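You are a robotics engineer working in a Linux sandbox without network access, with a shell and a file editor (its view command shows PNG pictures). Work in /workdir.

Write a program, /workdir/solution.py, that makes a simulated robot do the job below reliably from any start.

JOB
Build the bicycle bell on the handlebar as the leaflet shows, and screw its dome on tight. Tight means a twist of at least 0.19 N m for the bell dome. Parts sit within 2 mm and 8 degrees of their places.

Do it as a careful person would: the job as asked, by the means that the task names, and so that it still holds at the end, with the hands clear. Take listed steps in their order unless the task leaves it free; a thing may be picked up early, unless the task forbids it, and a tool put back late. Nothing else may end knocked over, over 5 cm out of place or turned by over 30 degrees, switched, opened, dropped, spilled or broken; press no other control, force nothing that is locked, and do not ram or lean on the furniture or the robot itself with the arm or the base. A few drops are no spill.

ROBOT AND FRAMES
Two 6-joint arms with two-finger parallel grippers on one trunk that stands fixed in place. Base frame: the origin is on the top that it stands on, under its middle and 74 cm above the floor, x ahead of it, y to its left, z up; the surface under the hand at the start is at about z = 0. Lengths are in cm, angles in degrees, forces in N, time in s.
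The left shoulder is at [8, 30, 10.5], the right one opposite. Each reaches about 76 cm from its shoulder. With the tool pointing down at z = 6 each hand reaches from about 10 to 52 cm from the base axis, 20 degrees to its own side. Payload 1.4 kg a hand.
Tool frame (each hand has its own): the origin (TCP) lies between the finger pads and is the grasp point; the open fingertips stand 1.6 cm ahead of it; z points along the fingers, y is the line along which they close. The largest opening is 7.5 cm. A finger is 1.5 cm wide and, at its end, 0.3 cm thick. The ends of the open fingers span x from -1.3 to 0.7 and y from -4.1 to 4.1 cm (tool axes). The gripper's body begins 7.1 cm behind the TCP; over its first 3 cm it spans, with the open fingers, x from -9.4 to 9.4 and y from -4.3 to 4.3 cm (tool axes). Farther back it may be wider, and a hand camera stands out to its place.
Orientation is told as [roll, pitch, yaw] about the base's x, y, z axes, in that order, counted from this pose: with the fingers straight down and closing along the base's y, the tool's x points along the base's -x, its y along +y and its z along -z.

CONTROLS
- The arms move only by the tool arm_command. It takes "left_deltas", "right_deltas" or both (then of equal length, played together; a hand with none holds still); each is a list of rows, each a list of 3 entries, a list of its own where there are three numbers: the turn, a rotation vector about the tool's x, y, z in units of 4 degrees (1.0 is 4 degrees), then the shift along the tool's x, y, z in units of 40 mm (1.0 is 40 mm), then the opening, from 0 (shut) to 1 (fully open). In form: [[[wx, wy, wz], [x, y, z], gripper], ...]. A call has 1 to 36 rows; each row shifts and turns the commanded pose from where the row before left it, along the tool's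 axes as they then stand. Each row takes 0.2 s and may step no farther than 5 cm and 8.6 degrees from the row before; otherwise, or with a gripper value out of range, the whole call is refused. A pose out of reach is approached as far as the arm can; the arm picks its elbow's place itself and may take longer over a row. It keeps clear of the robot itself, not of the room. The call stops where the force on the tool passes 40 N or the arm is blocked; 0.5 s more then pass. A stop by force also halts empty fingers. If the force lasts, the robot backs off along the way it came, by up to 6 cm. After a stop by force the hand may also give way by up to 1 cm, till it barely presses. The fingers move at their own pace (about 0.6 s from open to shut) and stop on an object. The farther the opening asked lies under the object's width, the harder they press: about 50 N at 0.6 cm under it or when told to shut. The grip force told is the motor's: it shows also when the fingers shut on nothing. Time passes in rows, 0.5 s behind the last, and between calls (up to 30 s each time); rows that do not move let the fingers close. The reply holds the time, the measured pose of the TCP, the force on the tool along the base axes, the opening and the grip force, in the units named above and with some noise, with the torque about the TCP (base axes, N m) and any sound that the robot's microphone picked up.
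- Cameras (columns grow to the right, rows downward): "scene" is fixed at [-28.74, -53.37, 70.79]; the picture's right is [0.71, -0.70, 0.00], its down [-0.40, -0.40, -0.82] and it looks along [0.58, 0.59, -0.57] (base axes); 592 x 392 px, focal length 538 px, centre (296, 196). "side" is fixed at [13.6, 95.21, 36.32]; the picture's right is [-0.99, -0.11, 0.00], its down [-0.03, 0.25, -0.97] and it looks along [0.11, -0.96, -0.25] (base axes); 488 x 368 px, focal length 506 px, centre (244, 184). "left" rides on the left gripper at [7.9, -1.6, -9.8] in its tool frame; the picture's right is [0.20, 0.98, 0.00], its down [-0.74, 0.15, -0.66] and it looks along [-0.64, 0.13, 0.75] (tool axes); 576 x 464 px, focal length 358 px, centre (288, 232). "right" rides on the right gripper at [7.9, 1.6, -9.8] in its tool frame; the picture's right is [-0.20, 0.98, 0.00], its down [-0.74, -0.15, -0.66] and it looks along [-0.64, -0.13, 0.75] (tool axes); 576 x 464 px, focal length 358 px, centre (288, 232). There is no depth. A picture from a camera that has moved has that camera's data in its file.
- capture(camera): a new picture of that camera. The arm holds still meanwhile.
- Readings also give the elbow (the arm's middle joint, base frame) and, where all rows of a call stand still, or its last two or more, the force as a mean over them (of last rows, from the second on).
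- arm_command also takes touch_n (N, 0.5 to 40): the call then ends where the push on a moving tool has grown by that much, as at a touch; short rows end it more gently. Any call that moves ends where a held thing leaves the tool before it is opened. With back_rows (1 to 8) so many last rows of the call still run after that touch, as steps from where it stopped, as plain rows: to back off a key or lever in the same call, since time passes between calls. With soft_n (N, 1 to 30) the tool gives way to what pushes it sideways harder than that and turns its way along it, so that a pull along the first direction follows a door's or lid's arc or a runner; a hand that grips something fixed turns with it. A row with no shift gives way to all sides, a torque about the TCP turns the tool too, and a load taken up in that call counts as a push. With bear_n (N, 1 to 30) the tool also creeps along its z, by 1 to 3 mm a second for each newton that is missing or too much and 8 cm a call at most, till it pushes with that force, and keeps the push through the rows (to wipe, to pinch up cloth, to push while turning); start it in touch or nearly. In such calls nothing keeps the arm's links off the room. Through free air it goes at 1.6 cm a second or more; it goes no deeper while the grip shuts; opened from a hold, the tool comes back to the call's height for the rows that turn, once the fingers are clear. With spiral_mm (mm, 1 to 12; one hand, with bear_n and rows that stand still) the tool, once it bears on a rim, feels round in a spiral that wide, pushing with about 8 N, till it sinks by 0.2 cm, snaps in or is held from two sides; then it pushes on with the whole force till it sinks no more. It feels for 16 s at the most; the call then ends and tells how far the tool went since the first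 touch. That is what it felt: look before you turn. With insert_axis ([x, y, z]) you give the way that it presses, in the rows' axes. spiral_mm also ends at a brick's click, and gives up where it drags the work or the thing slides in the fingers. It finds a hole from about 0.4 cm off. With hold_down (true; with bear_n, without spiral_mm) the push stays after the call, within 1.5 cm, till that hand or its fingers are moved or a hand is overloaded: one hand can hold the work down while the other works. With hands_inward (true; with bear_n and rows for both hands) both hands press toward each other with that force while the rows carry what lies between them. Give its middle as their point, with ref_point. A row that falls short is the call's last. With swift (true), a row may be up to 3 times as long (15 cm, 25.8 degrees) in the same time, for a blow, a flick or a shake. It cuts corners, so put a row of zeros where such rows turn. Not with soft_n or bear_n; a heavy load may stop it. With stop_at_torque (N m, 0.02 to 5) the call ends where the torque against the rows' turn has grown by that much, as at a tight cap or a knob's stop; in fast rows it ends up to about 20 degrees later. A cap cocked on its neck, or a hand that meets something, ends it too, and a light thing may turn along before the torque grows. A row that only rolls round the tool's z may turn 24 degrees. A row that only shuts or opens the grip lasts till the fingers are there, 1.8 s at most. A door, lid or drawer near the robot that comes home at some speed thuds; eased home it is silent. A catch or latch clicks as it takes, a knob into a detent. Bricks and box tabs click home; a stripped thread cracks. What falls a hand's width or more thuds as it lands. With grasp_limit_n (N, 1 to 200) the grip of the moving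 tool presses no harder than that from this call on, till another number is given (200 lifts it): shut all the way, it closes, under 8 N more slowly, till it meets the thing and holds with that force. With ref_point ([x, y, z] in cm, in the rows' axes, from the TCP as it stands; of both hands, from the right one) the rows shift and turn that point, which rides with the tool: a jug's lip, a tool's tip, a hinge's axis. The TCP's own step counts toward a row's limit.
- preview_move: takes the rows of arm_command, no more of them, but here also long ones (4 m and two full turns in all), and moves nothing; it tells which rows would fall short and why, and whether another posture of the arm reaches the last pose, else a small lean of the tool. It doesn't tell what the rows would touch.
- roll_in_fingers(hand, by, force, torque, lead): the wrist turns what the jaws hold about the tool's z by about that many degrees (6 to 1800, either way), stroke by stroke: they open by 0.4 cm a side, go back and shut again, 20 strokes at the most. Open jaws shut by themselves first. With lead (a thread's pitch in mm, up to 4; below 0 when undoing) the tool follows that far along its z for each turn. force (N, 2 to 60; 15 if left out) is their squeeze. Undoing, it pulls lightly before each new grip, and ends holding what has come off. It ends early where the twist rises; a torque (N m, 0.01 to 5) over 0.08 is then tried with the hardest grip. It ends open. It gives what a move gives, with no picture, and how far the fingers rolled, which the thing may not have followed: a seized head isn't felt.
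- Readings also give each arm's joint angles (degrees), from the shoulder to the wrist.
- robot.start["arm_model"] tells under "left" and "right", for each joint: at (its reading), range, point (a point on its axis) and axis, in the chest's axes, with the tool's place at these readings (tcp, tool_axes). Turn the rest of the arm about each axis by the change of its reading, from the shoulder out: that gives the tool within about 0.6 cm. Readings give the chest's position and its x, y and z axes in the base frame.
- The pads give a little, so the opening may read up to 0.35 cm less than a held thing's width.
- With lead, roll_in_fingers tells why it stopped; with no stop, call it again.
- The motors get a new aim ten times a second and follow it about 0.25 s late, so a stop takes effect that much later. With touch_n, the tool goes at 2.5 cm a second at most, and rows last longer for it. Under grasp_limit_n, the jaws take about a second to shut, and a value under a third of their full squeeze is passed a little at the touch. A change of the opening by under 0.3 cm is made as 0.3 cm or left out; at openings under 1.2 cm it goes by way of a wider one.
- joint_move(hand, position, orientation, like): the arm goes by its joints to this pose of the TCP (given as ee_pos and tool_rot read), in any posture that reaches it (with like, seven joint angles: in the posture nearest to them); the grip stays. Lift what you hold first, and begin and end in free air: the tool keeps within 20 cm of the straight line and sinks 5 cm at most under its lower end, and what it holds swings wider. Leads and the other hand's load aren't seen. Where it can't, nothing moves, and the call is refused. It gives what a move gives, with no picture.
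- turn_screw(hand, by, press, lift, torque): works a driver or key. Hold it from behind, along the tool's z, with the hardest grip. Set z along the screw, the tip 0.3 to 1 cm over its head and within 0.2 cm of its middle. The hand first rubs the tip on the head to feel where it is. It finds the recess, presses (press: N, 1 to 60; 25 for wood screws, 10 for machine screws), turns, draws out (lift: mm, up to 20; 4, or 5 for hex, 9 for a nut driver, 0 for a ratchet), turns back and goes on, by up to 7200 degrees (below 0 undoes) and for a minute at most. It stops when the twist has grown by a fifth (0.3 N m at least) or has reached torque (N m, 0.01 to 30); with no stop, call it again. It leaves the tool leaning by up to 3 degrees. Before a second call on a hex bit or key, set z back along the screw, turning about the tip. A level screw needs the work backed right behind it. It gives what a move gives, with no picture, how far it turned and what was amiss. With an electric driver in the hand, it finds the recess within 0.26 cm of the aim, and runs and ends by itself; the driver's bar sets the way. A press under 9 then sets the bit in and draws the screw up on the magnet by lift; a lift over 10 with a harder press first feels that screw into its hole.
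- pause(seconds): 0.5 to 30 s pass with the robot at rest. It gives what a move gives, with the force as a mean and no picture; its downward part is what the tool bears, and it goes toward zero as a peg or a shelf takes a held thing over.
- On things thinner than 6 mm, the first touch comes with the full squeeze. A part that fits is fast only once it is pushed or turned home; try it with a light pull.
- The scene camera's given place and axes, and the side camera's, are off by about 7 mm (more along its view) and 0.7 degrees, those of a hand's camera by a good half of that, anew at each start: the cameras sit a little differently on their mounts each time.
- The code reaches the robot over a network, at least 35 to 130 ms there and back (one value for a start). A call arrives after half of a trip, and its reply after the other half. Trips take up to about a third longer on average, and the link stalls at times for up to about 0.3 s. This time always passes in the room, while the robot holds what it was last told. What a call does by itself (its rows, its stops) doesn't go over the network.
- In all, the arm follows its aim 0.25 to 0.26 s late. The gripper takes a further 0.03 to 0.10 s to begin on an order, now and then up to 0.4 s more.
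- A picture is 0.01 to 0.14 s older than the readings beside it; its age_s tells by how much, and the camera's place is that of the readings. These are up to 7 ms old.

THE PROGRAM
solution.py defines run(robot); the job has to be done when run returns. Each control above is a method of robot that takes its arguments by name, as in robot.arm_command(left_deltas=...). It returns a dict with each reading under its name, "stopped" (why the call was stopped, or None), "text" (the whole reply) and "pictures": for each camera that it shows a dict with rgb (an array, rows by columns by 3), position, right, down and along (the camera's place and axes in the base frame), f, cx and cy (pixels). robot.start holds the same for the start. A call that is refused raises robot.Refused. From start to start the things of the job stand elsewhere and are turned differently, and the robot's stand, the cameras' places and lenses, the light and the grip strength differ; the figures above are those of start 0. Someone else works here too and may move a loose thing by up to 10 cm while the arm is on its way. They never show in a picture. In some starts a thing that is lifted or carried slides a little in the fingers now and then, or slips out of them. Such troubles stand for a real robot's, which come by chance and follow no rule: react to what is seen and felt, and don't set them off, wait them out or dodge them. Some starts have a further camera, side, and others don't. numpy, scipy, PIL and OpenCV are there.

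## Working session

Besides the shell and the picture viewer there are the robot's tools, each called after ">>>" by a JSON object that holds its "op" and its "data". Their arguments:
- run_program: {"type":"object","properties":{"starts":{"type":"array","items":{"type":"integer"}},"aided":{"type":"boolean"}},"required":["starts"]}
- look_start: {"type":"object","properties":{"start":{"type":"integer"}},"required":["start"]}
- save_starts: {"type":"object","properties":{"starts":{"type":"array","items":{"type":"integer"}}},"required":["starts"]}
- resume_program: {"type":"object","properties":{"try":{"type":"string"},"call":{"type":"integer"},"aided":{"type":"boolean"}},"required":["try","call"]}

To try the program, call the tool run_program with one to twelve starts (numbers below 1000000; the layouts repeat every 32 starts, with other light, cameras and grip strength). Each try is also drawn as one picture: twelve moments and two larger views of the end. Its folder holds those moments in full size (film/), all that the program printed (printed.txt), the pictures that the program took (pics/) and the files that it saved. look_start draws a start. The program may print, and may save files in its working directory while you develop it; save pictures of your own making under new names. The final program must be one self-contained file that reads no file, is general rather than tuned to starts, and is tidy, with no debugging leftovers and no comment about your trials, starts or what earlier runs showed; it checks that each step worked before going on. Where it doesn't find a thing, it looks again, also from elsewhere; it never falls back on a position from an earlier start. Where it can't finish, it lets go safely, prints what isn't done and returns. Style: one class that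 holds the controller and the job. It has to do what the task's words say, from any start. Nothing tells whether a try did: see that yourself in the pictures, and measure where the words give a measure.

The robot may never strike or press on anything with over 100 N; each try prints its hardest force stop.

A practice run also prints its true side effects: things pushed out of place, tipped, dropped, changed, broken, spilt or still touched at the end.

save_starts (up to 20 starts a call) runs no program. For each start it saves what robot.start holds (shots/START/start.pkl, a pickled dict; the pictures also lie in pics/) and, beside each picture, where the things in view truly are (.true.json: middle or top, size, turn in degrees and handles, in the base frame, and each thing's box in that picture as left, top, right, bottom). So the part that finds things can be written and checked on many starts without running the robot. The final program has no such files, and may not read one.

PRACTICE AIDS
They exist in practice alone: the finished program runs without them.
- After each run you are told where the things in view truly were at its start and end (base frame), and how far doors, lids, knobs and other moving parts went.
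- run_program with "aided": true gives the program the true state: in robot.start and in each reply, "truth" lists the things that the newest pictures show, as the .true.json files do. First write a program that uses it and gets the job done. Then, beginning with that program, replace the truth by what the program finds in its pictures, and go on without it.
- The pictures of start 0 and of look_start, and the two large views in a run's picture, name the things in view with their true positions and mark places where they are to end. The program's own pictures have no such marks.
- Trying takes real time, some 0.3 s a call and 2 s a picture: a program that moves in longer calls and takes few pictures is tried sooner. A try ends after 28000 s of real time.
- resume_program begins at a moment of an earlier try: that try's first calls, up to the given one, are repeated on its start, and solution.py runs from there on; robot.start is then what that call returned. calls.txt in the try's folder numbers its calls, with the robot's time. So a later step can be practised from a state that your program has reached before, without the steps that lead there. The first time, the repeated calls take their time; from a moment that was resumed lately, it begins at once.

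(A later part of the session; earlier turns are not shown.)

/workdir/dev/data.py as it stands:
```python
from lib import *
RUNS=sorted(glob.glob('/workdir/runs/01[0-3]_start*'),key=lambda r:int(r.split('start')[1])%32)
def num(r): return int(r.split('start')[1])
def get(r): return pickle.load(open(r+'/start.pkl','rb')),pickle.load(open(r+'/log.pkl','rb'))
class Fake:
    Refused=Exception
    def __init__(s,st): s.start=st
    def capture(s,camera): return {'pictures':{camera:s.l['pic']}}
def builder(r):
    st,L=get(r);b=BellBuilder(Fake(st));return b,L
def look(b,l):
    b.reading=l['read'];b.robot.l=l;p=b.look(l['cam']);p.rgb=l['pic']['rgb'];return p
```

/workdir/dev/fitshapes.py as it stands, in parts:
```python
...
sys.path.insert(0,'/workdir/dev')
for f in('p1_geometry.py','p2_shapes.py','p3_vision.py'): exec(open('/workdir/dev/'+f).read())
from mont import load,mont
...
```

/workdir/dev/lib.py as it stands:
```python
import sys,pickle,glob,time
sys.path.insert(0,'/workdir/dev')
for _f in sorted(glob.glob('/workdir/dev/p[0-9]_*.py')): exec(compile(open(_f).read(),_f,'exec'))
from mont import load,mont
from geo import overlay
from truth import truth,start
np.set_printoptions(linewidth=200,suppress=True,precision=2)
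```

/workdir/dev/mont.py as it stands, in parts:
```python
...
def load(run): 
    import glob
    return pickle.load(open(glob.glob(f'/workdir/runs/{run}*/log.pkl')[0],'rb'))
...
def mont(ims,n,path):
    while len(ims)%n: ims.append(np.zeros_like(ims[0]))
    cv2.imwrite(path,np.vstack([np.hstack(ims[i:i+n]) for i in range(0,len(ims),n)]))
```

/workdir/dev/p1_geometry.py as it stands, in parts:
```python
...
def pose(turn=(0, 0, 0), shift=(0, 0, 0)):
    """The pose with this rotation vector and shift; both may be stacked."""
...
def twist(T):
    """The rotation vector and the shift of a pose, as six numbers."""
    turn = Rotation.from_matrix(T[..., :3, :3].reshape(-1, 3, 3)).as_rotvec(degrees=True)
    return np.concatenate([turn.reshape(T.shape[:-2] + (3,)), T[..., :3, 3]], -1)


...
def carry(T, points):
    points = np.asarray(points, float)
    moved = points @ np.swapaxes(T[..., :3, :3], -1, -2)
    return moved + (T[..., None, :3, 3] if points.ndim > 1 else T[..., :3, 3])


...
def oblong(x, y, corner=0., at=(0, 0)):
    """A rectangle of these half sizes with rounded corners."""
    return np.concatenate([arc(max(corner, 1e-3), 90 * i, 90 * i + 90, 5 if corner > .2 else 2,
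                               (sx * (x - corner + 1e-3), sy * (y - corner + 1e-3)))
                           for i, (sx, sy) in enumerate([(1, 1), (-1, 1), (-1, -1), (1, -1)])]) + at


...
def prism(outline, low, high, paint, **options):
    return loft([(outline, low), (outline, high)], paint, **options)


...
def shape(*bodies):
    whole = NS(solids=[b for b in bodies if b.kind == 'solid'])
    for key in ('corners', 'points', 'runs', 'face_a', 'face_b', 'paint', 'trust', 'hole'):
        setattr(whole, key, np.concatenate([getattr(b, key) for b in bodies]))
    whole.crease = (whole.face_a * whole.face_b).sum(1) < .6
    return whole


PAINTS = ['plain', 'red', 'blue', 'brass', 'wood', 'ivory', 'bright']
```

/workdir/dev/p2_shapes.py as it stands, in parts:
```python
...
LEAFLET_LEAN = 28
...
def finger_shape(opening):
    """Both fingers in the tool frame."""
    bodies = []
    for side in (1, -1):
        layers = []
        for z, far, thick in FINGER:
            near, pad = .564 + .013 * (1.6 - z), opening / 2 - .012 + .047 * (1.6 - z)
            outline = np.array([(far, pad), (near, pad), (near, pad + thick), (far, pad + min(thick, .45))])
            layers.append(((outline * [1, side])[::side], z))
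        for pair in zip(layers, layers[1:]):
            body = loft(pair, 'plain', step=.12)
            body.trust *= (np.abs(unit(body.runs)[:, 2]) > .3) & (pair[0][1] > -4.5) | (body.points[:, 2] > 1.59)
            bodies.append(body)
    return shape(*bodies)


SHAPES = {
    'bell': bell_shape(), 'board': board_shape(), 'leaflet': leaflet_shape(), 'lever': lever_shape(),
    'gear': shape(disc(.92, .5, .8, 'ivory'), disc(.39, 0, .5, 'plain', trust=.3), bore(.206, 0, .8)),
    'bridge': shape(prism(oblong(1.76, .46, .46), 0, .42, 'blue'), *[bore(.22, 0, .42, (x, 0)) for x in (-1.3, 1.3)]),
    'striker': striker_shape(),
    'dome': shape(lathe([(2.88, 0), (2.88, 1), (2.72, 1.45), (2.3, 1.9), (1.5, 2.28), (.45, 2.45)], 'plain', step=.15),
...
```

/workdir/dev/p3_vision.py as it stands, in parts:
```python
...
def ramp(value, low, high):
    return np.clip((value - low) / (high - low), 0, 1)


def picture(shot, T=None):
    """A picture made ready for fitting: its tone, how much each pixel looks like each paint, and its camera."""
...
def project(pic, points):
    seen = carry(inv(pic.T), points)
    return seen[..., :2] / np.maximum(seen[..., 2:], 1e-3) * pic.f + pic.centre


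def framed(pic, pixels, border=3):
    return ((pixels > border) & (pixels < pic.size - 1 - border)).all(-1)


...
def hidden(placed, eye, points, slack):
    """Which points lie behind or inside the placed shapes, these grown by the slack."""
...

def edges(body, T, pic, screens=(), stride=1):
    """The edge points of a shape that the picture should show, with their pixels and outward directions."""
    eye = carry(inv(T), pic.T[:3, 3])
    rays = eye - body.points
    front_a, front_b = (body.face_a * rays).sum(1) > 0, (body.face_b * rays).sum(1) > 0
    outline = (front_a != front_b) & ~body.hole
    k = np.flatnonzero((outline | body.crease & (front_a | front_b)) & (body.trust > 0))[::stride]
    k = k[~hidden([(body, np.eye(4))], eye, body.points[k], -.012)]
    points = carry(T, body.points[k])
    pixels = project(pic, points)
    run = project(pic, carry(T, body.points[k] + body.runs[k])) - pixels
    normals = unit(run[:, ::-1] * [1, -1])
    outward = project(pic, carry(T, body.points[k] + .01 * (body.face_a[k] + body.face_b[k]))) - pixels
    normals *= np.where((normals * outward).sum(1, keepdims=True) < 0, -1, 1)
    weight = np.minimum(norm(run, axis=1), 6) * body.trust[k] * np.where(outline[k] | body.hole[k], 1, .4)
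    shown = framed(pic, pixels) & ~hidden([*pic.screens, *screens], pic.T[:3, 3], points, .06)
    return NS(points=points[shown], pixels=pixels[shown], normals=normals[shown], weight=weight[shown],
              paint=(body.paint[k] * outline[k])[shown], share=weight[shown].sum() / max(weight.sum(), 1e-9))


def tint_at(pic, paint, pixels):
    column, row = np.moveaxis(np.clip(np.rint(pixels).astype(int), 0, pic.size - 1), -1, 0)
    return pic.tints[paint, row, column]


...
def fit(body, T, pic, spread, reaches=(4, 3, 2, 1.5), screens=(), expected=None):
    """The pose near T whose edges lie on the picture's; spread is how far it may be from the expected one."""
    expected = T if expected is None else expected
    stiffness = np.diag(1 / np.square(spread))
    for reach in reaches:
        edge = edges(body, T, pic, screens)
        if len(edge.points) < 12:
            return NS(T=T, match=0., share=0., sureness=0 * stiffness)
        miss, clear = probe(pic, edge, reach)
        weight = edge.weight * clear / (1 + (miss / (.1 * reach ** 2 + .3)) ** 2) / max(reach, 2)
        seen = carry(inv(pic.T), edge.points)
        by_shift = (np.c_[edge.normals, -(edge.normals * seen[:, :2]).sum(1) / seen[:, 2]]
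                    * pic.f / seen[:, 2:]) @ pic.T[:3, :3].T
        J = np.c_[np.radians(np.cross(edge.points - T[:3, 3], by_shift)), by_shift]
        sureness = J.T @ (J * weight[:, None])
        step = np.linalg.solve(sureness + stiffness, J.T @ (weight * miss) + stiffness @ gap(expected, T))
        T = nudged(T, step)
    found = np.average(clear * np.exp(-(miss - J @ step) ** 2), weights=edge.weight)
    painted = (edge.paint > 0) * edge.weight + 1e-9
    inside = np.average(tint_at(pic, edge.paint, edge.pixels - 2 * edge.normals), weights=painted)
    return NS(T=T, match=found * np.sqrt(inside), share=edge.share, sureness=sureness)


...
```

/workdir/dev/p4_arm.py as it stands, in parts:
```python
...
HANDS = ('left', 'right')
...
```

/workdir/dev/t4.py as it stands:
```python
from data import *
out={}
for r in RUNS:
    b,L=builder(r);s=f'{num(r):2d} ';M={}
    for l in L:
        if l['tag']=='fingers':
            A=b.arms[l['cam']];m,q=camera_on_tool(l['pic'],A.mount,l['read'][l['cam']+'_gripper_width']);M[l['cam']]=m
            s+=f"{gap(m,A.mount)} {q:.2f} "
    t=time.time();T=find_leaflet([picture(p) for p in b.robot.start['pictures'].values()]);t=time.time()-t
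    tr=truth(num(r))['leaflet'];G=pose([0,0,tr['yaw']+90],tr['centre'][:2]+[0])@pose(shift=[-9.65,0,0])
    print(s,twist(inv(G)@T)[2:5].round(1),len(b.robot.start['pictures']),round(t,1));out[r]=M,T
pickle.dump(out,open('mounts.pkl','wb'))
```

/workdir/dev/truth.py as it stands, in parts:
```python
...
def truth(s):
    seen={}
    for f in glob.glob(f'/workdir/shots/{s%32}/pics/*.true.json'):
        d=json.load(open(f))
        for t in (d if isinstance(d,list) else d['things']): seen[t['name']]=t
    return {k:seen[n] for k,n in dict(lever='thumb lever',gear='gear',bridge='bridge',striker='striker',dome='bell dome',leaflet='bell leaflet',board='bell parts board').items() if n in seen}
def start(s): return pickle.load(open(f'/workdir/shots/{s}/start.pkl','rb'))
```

View /workdir/start0/pics/000_scene.png

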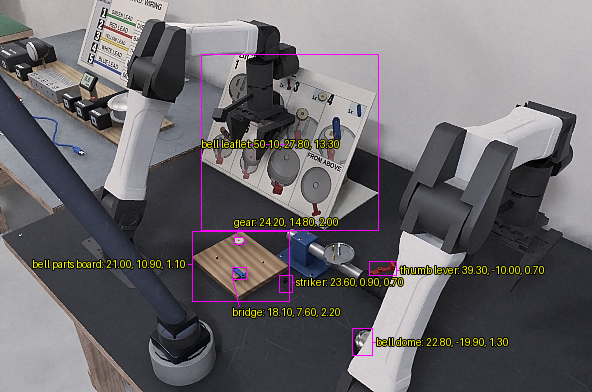

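```bash
cd /workdir/dev; python - <<'E'
s=open('p3_vision.py').read()
s=s.replace("""    painted = (edge.paint > 0) * edge.weight + 1e-9
    inside = np.average(tint_at(pic, edge.paint, edge.pixels - 2 * edge.normals), weights=painted)
""","""    painted = (edge.paint > 0) * edge.weight
    inside = (tint_at(pic, edge.paint, edge.pixels - 2 * edge.normals) @ painted + 1) / (painted.sum() + 1)
""")
open('p3_vision.py','w').write(s)
E
time python t4.py
cat > v1.py <<'E'
from data import *
r=[r for r in RUNS if num(r)==int(sys.argv[1])][0]
b,L=builder(r)
mont([cv2.resize(np.ascontiguousarray(l['pic']['rgb'][::-1,::-1,::-1]),(432,348),interpolation=cv2.INTER_AREA) for l in L],4,'../v/a.png')
E
python v1.py 0
```

```text
32 [ 0.07 -0.47  0.28 -0.16 -0.02  0.88] 0.87 [ 0.28 -0.1  -0.32  0.42  0.17  0.06] 0.87  [-1.   0.6  0.4] 4 1.0
 0 [-0.02 -0.23  0.29  0.53  0.06  0.16] 0.86 [ 0.15 -0.22 -0.23  0.3   0.28  0.24] 0.87  [-5.   0.7  1.6] 4 0.9
33 [-0.07 -0.64  0.12 -0.36  0.53  0.31] 0.87 [-0.13 -0.06  0.1   0.08 -0.58  0.42] 0.87  [-0.   0.   1.7] 4 1.0
34 [-0.14 -0.27  0.41  0.18  0.29 -0.17] 0.86 [-0.15 -0.5   0.2  -0.58  0.05  0.79] 0.86  [ 0.  -0.5  0.5] 4 0.8
35 [ 0.06 -0.44 -0.06  0.02  0.07 -0.14] 0.86 [-0.31 -0.09 -0.22 -0.13 -0.23  0.33] 0.87  [-1.   0.4 -0.6] 4 0.9
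36 [-0.09 -0.36  0.    0.34 -0.42  0.57] 0.85 [ 0.03 -0.53 -0.15 -0.28  0.36  0.97] 0.86  [-0.   0.6 -0.6] 4 0.9
37 [-0.18 -0.53  0.18  0.08  0.05 -0.27] 0.87 [-0.02 -0.22 -0.1   0.81  0.09 -0.47] 0.88  [-3.   0.7  6.7] 4 0.9
38 [-0.25 -0.32  0.14 -0.02 -0.01  0.52] 0.85 [-0.31 -0.41 -0.36  0.02 -0.1   0.69] 0.86  [-1.  -0.1 -1.1] 4 0.9
39 [ 0.28 -0.4   0.27  0.32  0.05 -0.25] 0.87 [-0.1  -0.02 -0.05 -0.17 -0.47 -0.15] 0.86  [ 1.  -0.3  0.5] 4 1.0
40 [ 0.13 -0.48  0.28 -0.26 -0.31  0.36] 0.87 [ 0.03 -0.09  0.06  0.38 -0.31 -0.23] 0.86  [-1.   0.1  2. ] 4 0.9
41 [ 0.22 -0.26 -0.14  0.08  0.03 -0.1 ] 0.86 [-0.58 -0.1   0.27 -0.22  0.18  0.59] 0.85  [-0.   2.4 -1. ] 4 1.0
42 [-0.19 -0.52 -0.01  0.41 -0.09 -0.1 ] 0.87 [-0.31 -0.3  -0.14 -0.41 -0.06  0.12] 0.86  [-1.   0.2 -0. ] 4 0.9
43 [-0.05 -0.33  0.58  0.58  0.65 -0.17] 0.86 [-0.01 -0.26 -0.14 -0.92  0.11  0.76] 0.86  [0.  0.4 0.1] 4 1.0
44 [ 0.58 -0.65 -0.32  0.61 -0.28 -0.53] 0.88 [-0.05 -0.29 -0.34 -0.19  0.08  0.45] 0.87  [ 2.  -0.3 -0.8] 4 1.0
13 [-0.07  0.07  0.05  0.54  0.02 -0.03] 0.85 [-0.29 -0.51 -0.37  0.11 -0.15  0.19] 0.87  [  5.   27.6 -29.9] 4 1.0
46 [-0.03 -0.02  0.57  0.25 -0.06  0.17] 0.87 [-0.3  -0.43  0.24 -0.06 -0.31  0.39] 0.87  [ 2.  -0.6 -0.5] 4 1.0
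47 [-0.05 -0.6  -0.03 -0.78  0.02  0.21] 0.87 [ 0.04 -0.47 -0.45 -0.04  0.4   0.19] 0.86  [-2.  -0.2 -1.2] 4 1.0
48 [-0.02 -0.35 -0.15  0.1  -0.2  -0.32] 0.87 [-0.17 -0.47 -0.11  0.42 -0.15 -0.07] 0.88  [-1.  -0.8  2.3] 4 1.0
49 [-0.13 -0.23  0.02  0.13  0.28  0.34] 0.86 [ 0.09 -0.56  0.    0.1  -0.05 -0.27] 0.88  [-11.   -3.    3.4] 4 1.0
50 [ 0.14 -0.08  0.17  0.05  0.44  0.12] 0.87 [ 0.41 -0.38 -0.17  0.49 -0.12 -0.11] 0.87  [-1.   0.2  0.3] 4 1.0
51 [ 0.04 -0.28  0.07  0.5  -0.24  0.3 ] 0.87 [-0.1  -0.01 -0.17 -0.35 -0.31  0.41] 0.87  [ 55.    9.4 -27.2] 4 0.9
52 [ 0.06 -0.58  0.61 -0.21  0.24  0.27] 0.85 [ 0.04 -0.17 -0.34  0.77 -0.31 -0.16] 0.88  [ 2.  -0.6  4.1] 4 1.0
53 [-0.06 -0.72 -0.1  -0.18 -0.08  0.07] 0.86 [-0.16 -0.27 -0.44 -0.2  -0.27  0.46] 0.86  [-4.  -0.1  2.1] 4 1.0
54 [-0.   -0.19 -0.05  0.4  -0.23 -0.03] 0.87 [-0.09 -0.1  -0.13  0.37  0.08  0.19] 0.87  [-2.  -0.2  1.7] 4 1.0
55 [ 0.22 -0.4   0.18  0.81 -0.1  -0.26] 0.88 [ 0.02 -0.72  0.11 -0.41 -0.01  1.  ] 0.85  [-2.   0.2  0.6] 4 1.0
56 [-0.21 -0.66  0.04  0.26 -0.12 -0.16] 0.87 [ 0.27 -0.28 -0.3   0.47  0.58 -0.55] 0.88  [-0.   0.3  0.4] 4 1.0
57 [ 0.65 -0.68  0.25  0.53  0.04 -0.1 ] 0.87 [-0.31 -0.26 -0.13  0.58 -0.13 -0.31] 0.88  [-2.  -0.6 -0.4] 4 1.0
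58 [ 0.02 -0.61 -0.12 -0.06 -0.03  0.39] 0.86 [ 0.08 -0.39 -0.13  0.85 -0.03 -0.03] 0.88  [-0.   1.3  0.1] 4 1.0
59 [ 0.15 -0.46  0.12 -0.12  0.04  0.03] 0.87 [-0.11 -0.33 -0.06  0.79  0.2  -0.5 ] 0.88  [-2.  -0.6  0.7] 4 1.0
60 [-0.09 -0.27  0.08 -0.08 -0.32 -0.02] 0.87 [-0.38 -0.15 -0.02  0.43 -0.27  0.32] 0.88  [ 2.  -1.3  2. ] 4 1.0
61 [-0.2  -0.27 -0.2  -0.72  0.25  0.14] 0.85 [-0.31 -0.43 -0.27 -0.5  -0.2   0.29] 0.85  [-3.   0.3  0.8] 4 1.0
62 [-0.11 -0.65 -0.21  0.18 -0.19 -0.22] 0.86 [ 0.03 -0.06 -0.24  0.33  0.05 -0.48] 0.89  [-1.  -1.1 -1. ] 4 1.0
63 [-0.11 -0.21  0.08  0.58  0.03 -0.04] 0.89 [ 0.15 -0.31 -0.33  0.44 -0.06 -0.11] 0.88  [-1.  -0.9 -0.3] 4 1.0
real	0m38.843s
user	0m36.672s
sys	0m2.275s
```

View /workdir/v/a.png

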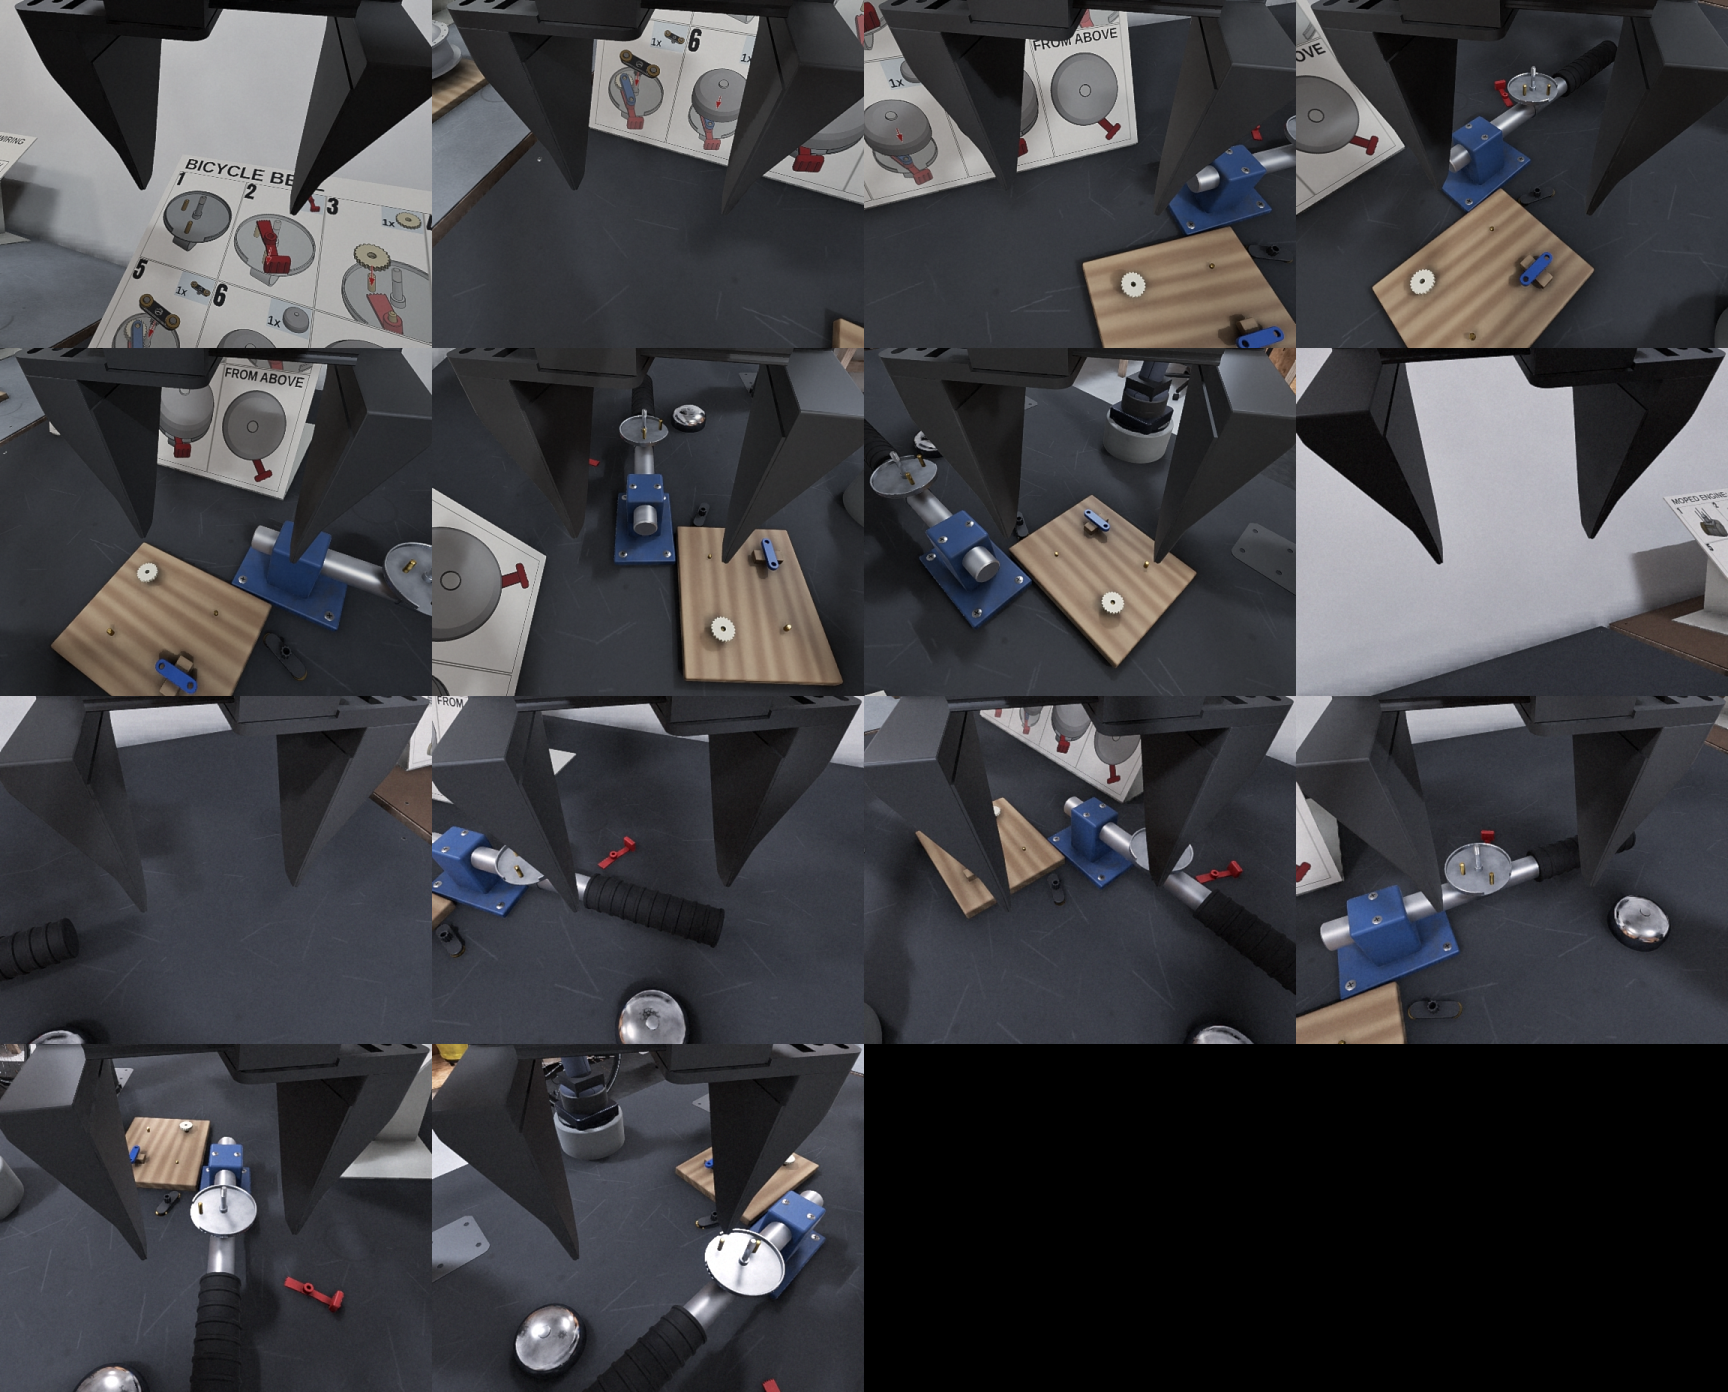

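```bash
cd /workdir/dev; cat > v2.py <<'E'
from data import *
M=pickle.load(open('mounts.pkl','rb'));ims=[]
for n in map(int,sys.argv[1:]):
    r=[r for r in RUNS if num(r)==n][0];b,L=builder(r);T=M[r][1]
    tr=truth(n)['leaflet'];G=pose([0,0,tr['yaw']+90],tr['centre'][:2]+[0])@pose(shift=[-9.65,0,0]);print(n,twist(G),twist(T))
    for k,s in b.robot.start['pictures'].items():
        p=picture(s);im=np.ascontiguousarray(s['rgb'][:,:,::-1]).copy()
        for TT,c in((T,(0,0,255)),(G,(0,255,0))):
            for u in project(p,carry(TT,SHAPES['leaflet'].points)):
                if abs(u).max()<2000: cv2.circle(im,tuple(int(x) for x in u),1,c,-1)
        ims.append(cv2.resize(im,(432,340),interpolation=cv2.INTER_AREA))
mont(ims,4,'../v/a.png')
E
python v2.py 13 51 49
```

```text
13 [  0.     0.   -49.    62.87  14.58   0.  ] [  0.     0.   -44.    58.44 -25.85   0.  ]
51 [  0.     0.   -51.    64.03  13.8    0.  ] [  0.     0.     4.    48.86 -10.62   0.  ]
49 [ 0.    0.    7.   49.82  1.72  0.  ] [ 0.    0.   -4.   46.45  4.77  0.  ]
```

View /workdir/v/a.png

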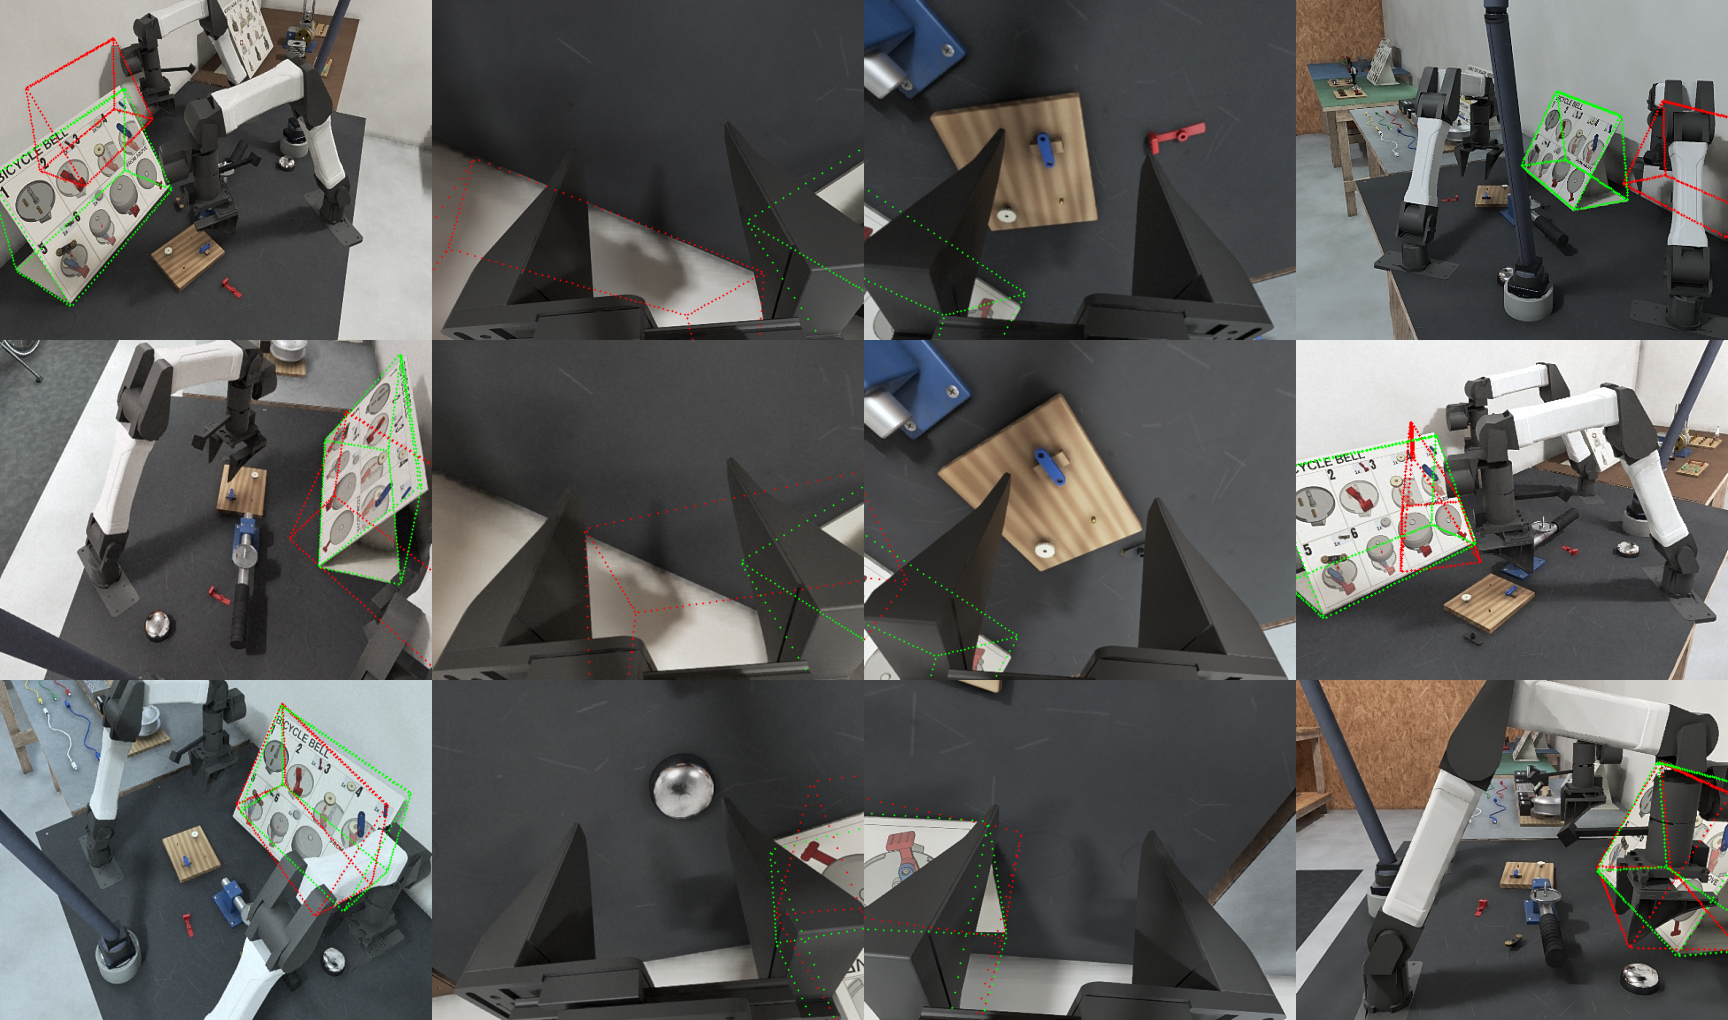

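```bash
cd /workdir/dev; cat > t5.py <<'E'
from data import *
M=pickle.load(open('mounts.pkl','rb'))
def find_leaflet(pics):
    lean = np.array([np.sin(np.radians(LEAFLET_LEAN)), 0, np.cos(np.radians(LEAFLET_LEAN))])
    foot = np.outer(np.linspace(-19, 19, 10), Y)
    sides = np.array([(rise * lean + side * 21 * Y, side * Y) for rise in (2, 5, 8, 11) for side in (-1, 1)])
    inside = np.r_[foot + 1.3 * lean, sides[:, 0] - 1.3 * sides[:, 1]]
    outside = np.r_[foot - 1.5 * X, sides[:, 0] + 1.5 * sides[:, 1]]
    face = np.r_[foot + 6 * lean, foot + 13 * lean]
    grid = np.mgrid[-60:61:4, 28:72:1, -36:37:2].reshape(3, -1).T
    poses = pose(np.outer(grid[:, 0], Z)) @ pose(shift=np.c_[grid[:, 1:], np.zeros(len(grid))])
    scores = np.zeros(len(poses))
    for pic in pics:
        bright = pic.tints[PAINTS.index('bright')]
        grey=pic.tone.mean(2)
        lines = cv2.morphologyEx(grey, cv2.MORPH_BLACKHAT, np.ones((5, 5)))
        printed = ramp(cv2.blur(lines * cv2.dilate(bright, np.ones((5, 5))), (31, 31)), .05, .2)
        pic.printed=printed
        inner, outer, middle = (project(pic, carry(poses, points)) for points in (inside, outside, face))
        f=lambda im,u: cv2.remap(im,u.reshape(-1,u.shape[1]*31,2).astype(np.float32),None,cv2.INTER_NEAREST,borderMode=cv2.BORDER_CONSTANT,borderValue=np.nan).reshape(u.shape[:2])
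        scores += np.nansum(f(bright,inner)-f(bright,outer),1) + np.nansum(f(printed,middle)-.4*f(bright,middle),1)
    return poses[scores.argmax()]
for r in RUNS:
    b,L=builder(r)
    for h in HANDS: b.arms[h].mount=M[r][0][h]
    pics=[picture(b.robot.start['pictures']['scene'])]+[look(b,l) for i,l in enumerate(L) if i%7 in(0,2,3)]
    t=time.time();T=find_leaflet(pics);t=time.time()-t
    tr=truth(num(r))['leaflet'];G=pose([0,0,tr['yaw']+90],tr['centre'][:2]+[0])@pose(shift=[-9.65,0,0])
    print(num(r),twist(inv(G)@T)[2:5].round(1),round(t,1),end=' | ')
E
python t5.py
```

```text
32 [-5.   0.5 -0.4] 0.9 | 0 [ 7.  -1.7 -2. ] 0.9 | 33 [ 4.   0.6 -1.1] 0.8 | 34 [ 4.  -0.1  0. ] 0.8 | 35 [ 3.   0.8 -1.3] 0.8 | 36 [-0.   0.6 -2.6] 0.9 | 37 [-3.   0.4  0.7] 0.8 | 38 [-1.  -0.   0.9] 0.8 | 39 [ 9.  -1.  -4.5] 0.8 | 40 [-1. -0. -2.] 0.8 | 41 [-4.   2.3  1.5] 0.9 | 42 [-1.   0.2 -0. ] 0.8 | 43 [0.  0.4 0.1] 0.9 | 44 [ 2.  -0.3 -0.8] 0.8 | 13 [ 21.    4.8 -11.4] 0.9 | 46 [ 2.  -1.6 -0.6] 0.9 | 47 [ 2.   0.8 -2.2] 0.8 | 48 [-1.  -1.8 -1.7] 0.9 | 49 [ 5.  -1.1  0.6] 0.8 | 50 [11.   0.2 -7.5] 0.8 | 51 [ 83.   -6.5 -18. ] 0.9 | 52 [ 2.  -1.4  0.1] 0.9 | 53 [-0.  -0.  -1.1] 0.9 | 54 [ 2.  -0.5 -1. ] 0.9 | 55 [ 2.  -0.6 -0.4] 0.8 | 56 [-0.  -0.7  0.4] 0.8 | 57 [-2.  -0.5  1.6] 0.9 | 58 [-0.   0.3 -1.9] 0.9 | 59 [-2.   0.4  0.7] 0.8 | 60 [-2.  -0.1  3. ] 0.8 | 61 [ 1.   0.7 -0.1] 0.9 | 62 [-1.  -0.1 -1. ] 0.9 | 63 [ 3.  -0.4  1.1] 0.9 | 
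```

```bash
cd /workdir/dev; cat > t5b.py <<'E'
exec(open('t5.py').read().split('for r in RUNS')[0])
ims=[]
for n in (51,50):
    r=[r for r in RUNS if num(r)==n][0];b,L=builder(r)
    for h in HANDS: b.arms[h].mount=M[r][0][h]
    pics=[picture(b.robot.start['pictures']['scene'])]+[look(b,l) for i,l in enumerate(L) if i%7 in(0,2,3)]
    pics[0].rgb=b.robot.start['pictures']['scene']['rgb']
    T=find_leaflet(pics)
    tr=truth(num(r))['leaflet'];G=pose([0,0,tr['yaw']+90],tr['centre'][:2]+[0])@pose(shift=[-9.65,0,0])
    row=[]
    for p in pics:
        im=np.ascontiguousarray(p.rgb[:,:,::-1]).copy()
        for TT,c in((T,(0,0,255)),(G,(0,255,0))):
            for u in project(p,carry(TT,SHAPES['leaflet'].points)):
                if abs(u).max()<2000: cv2.circle(im,tuple(int(x) for x in u),2,c,-1)
        ims.append(cv2.resize(im,(240,193),interpolation=cv2.INTER_AREA))
        row.append(cv2.resize((np.dstack([p.tints[6],p.printed,p.printed*0])*255).astype(np.uint8),(240,193)))
    ims+=row
mont(ims,7,'../v/a.png')
E
python t5b.py
```

```text
(no output)
```

View /workdir/v/a.png

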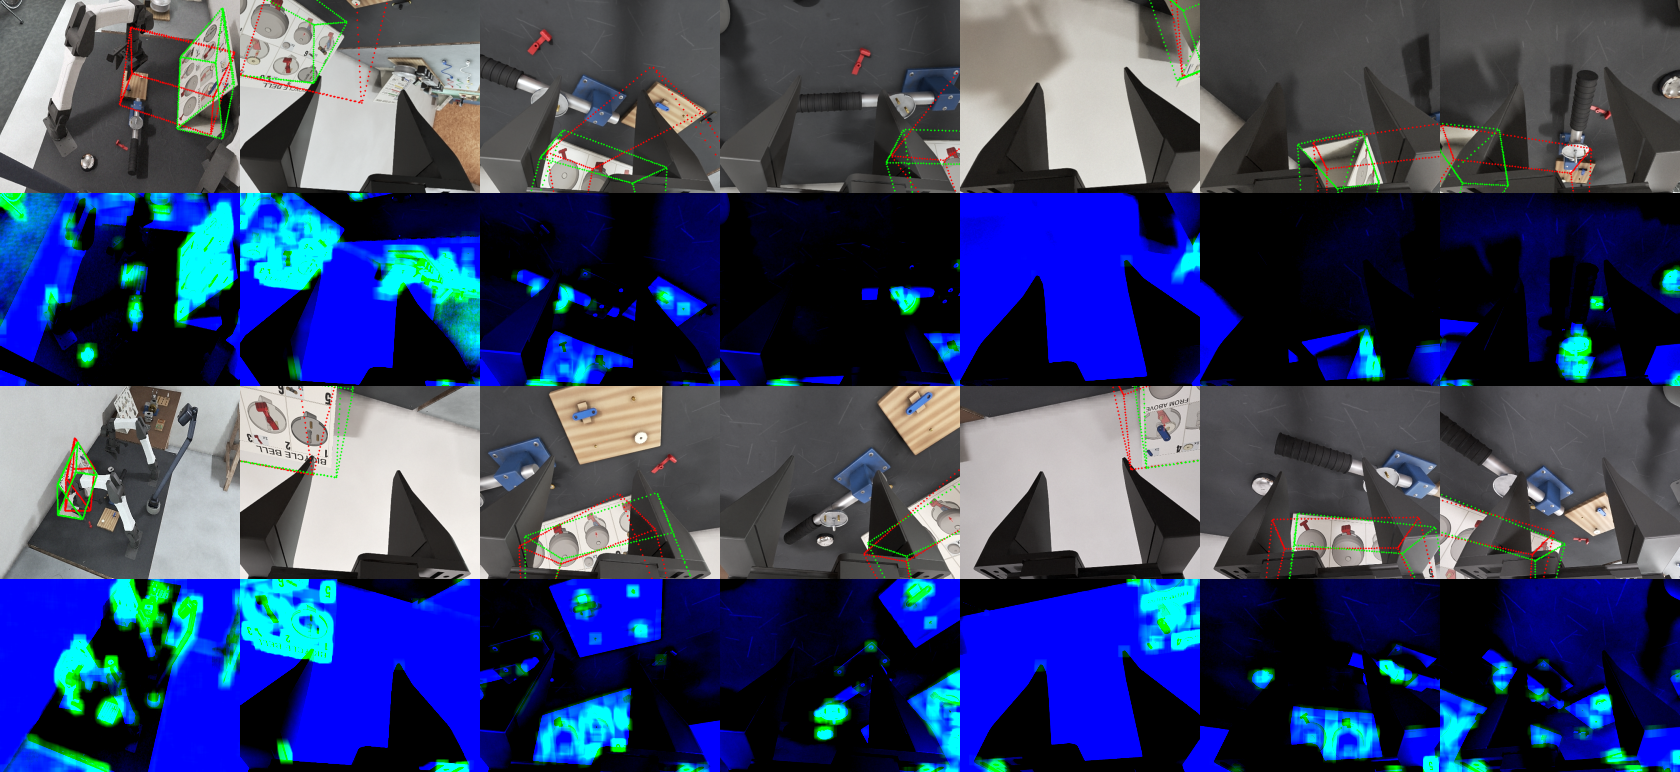

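```bash
cd /workdir/dev; python - <<'E'
s=open('p3_vision.py').read()
s=s[:s.index('def find_leaflet')]+'''def find_leaflet(pics):
    """The leaflet's pose, from where its printed face and its bright foot stand out."""
    lean = np.array([np.sin(np.radians(LEAFLET_LEAN)), 0, np.cos(np.radians(LEAFLET_LEAN))])
    foot, rises = np.outer(np.linspace(-19, 19, 8), Y), np.outer(np.linspace(3, 27, 5), lean)
    face = np.r_[rises - 18 * Y, rises - 6 * Y, rises + 6 * Y, rises + 18 * Y]
    beside = np.r_[rises - 24 * Y, rises + 24 * Y]
    grid = np.mgrid[-60:61:3, 28:72:1, -36:37:2].reshape(3, -1).T
    poses = pose(np.outer(grid[:, 0], Z)) @ pose(shift=np.c_[grid[:, 1:], np.zeros(len(grid))])
    scores = np.zeros(len(poses))
    for pic in pics:
        bright, brush = pic.tints[PAINTS.index('bright')], np.ones((5, 5))
        lines = cv2.morphologyEx(pic.tone.mean(2), cv2.MORPH_BLACKHAT, brush) * cv2.dilate(bright, brush)
        printed = ramp(cv2.blur(lines, (31, 31)), .03, .12)
        for image, points, weight in ((bright, foot + 1.3 * lean, 2), (bright, foot - 1.5 * X, -2),
                                      (printed, face, 1), (printed, beside, -1)):
            pixels = project(pic, carry(poses, points))
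            column, row = np.moveaxis(np.clip(pixels, 0, pic.size - 1).astype(int), -1, 0)
            votes = (image - (.5 if weight > 0 else .3)) * uncovered(pic)
            scores += weight * (votes[row, column] * framed(pic, pixels)).sum(1)
    return poses[scores.argmax()]
'''
s=s.replace('''def edges(body''','''def uncovered(pic):
    """Which pixels show something else than the camera's own hand."""
    pixels = np.mgrid[2:pic.size[1]:4, 2:pic.size[0]:4][::-1]
    far = carry(pic.T, 20 * np.c_[(pixels.reshape(2, -1).T - pic.centre) / pic.f, np.ones(pixels[0].size)])
    free = ~hidden(pic.screens, pic.T[:3, 3], far, .15).reshape(pixels.shape[1:])
    return cv2.resize(free.astype(np.uint8), tuple(pic.size), interpolation=cv2.INTER_NEAREST)


def edges(body''')
open('p3_vision.py','w').write(s)
s=open('p2_shapes.py').read()
s=s.replace('''    """Both fingers in the tool frame."""
    bodies = []
''','''    """Both fingers and the palm in the tool frame."""
    bodies = [prism(oblong(4.7, 5, at=(-3.9, 0)), -10, -6.9, 'plain', trust=0., step=9)]
''')
open('p2_shapes.py','w').write(s)
E
cat > t5.py <<'E'
from data import *
M=pickle.load(open('mounts.pkl','rb'))
for r in RUNS:
    b,L=builder(r)
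    for h in HANDS: b.arms[h].mount=M[r][0][h]
    pics=[picture(b.robot.start['pictures']['scene'])]+[look(b,l) for i,l in enumerate(L) if i%7 in(0,2,3)]
    t=time.time();T=find_leaflet(pics);t=time.time()-t
    tr=truth(num(r))['leaflet'];G=pose([0,0,tr['yaw']+90],tr['centre'][:2]+[0])@pose(shift=[-9.65,0,0])
    print(num(r),twist(inv(G)@T)[2:5].round(1),round(t,1),end=' | ')
mont([(p.rgb[:,:,::-1]*(.4+.6*uncovered(p)[...,None])+np.array([0,0,60])*(1-uncovered(p)[...,None])).astype(np.uint8)[::2,::2] for p in pics[1:]],3,'../v/a.png')
E
python t5.py
```

```text
32 [-1.   0.6  0.4] 2.3 | 0 [-1.   0.6  0.4] 2.3 | 33 [-1.   1.2 -1.2] 2.2 | 34 [ 3.   0.1 -0.8] 2.2 | 35 [-4.   0.4  1. ] 2.3 | 36 [-3.   1.  -4.8] 2.2 | 37 [-1.   0.1  2.2] 2.2 | 38 [-3.   0.1 -0.6] 2.2 | 39 [ 2.   0.6 -2.6] 2.3 | 40 [-1. -0. -2.] 2.2 | 41 [-4.  -1.8 -0.2] 2.3 | 42 [-1.   0.2 -0. ] 2.3 | 43 [ 4.   0.3 -0.5] 2.2 | 44 [ 1.  -1.1  0.3] 2.2 | 13 [ 19.    1.2 -10.2] 2.2 | 46 [ 4.  -0.7 -0.7] 2.1 | 47 [ 1.   0.1 -3. ] 2.2 | 48 [-0. -2. -3.] 2.1 | 49 [ 8.  -0.5 -0.8] 2.2 | 50 [ 3.  -1.1 -8.3] 2.2 | 51 [ 99.   -0.8 -22.5] 2.2 | 52 [ 0.  -1.4 -1.3] 2.2 | 53 [-1.   0.1 -1.8] 2.3 | 54 [ 0.  -0.9 -0.6] 2.2 | 55 [-1.  -0.1 -0.7] 2.3 | 56 [-0.  -0.7  0.4] 2.2 | 57 [-1.  -0.7  2.2] 2.1 | 58 [ 2.   0.1 -2.4] 2.1 | 59 [ 3.  -0.  -1.1] 2.1 | 60 [ 0.  -0.3 -1.5] 2.1 | 61 [ 2.   0.9 -1.3] 2.2 | 62 [-1.  -0.1 -1. ] 2.2 | 63 [ 2.  -0.3  0.2] 2.2 | 
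```

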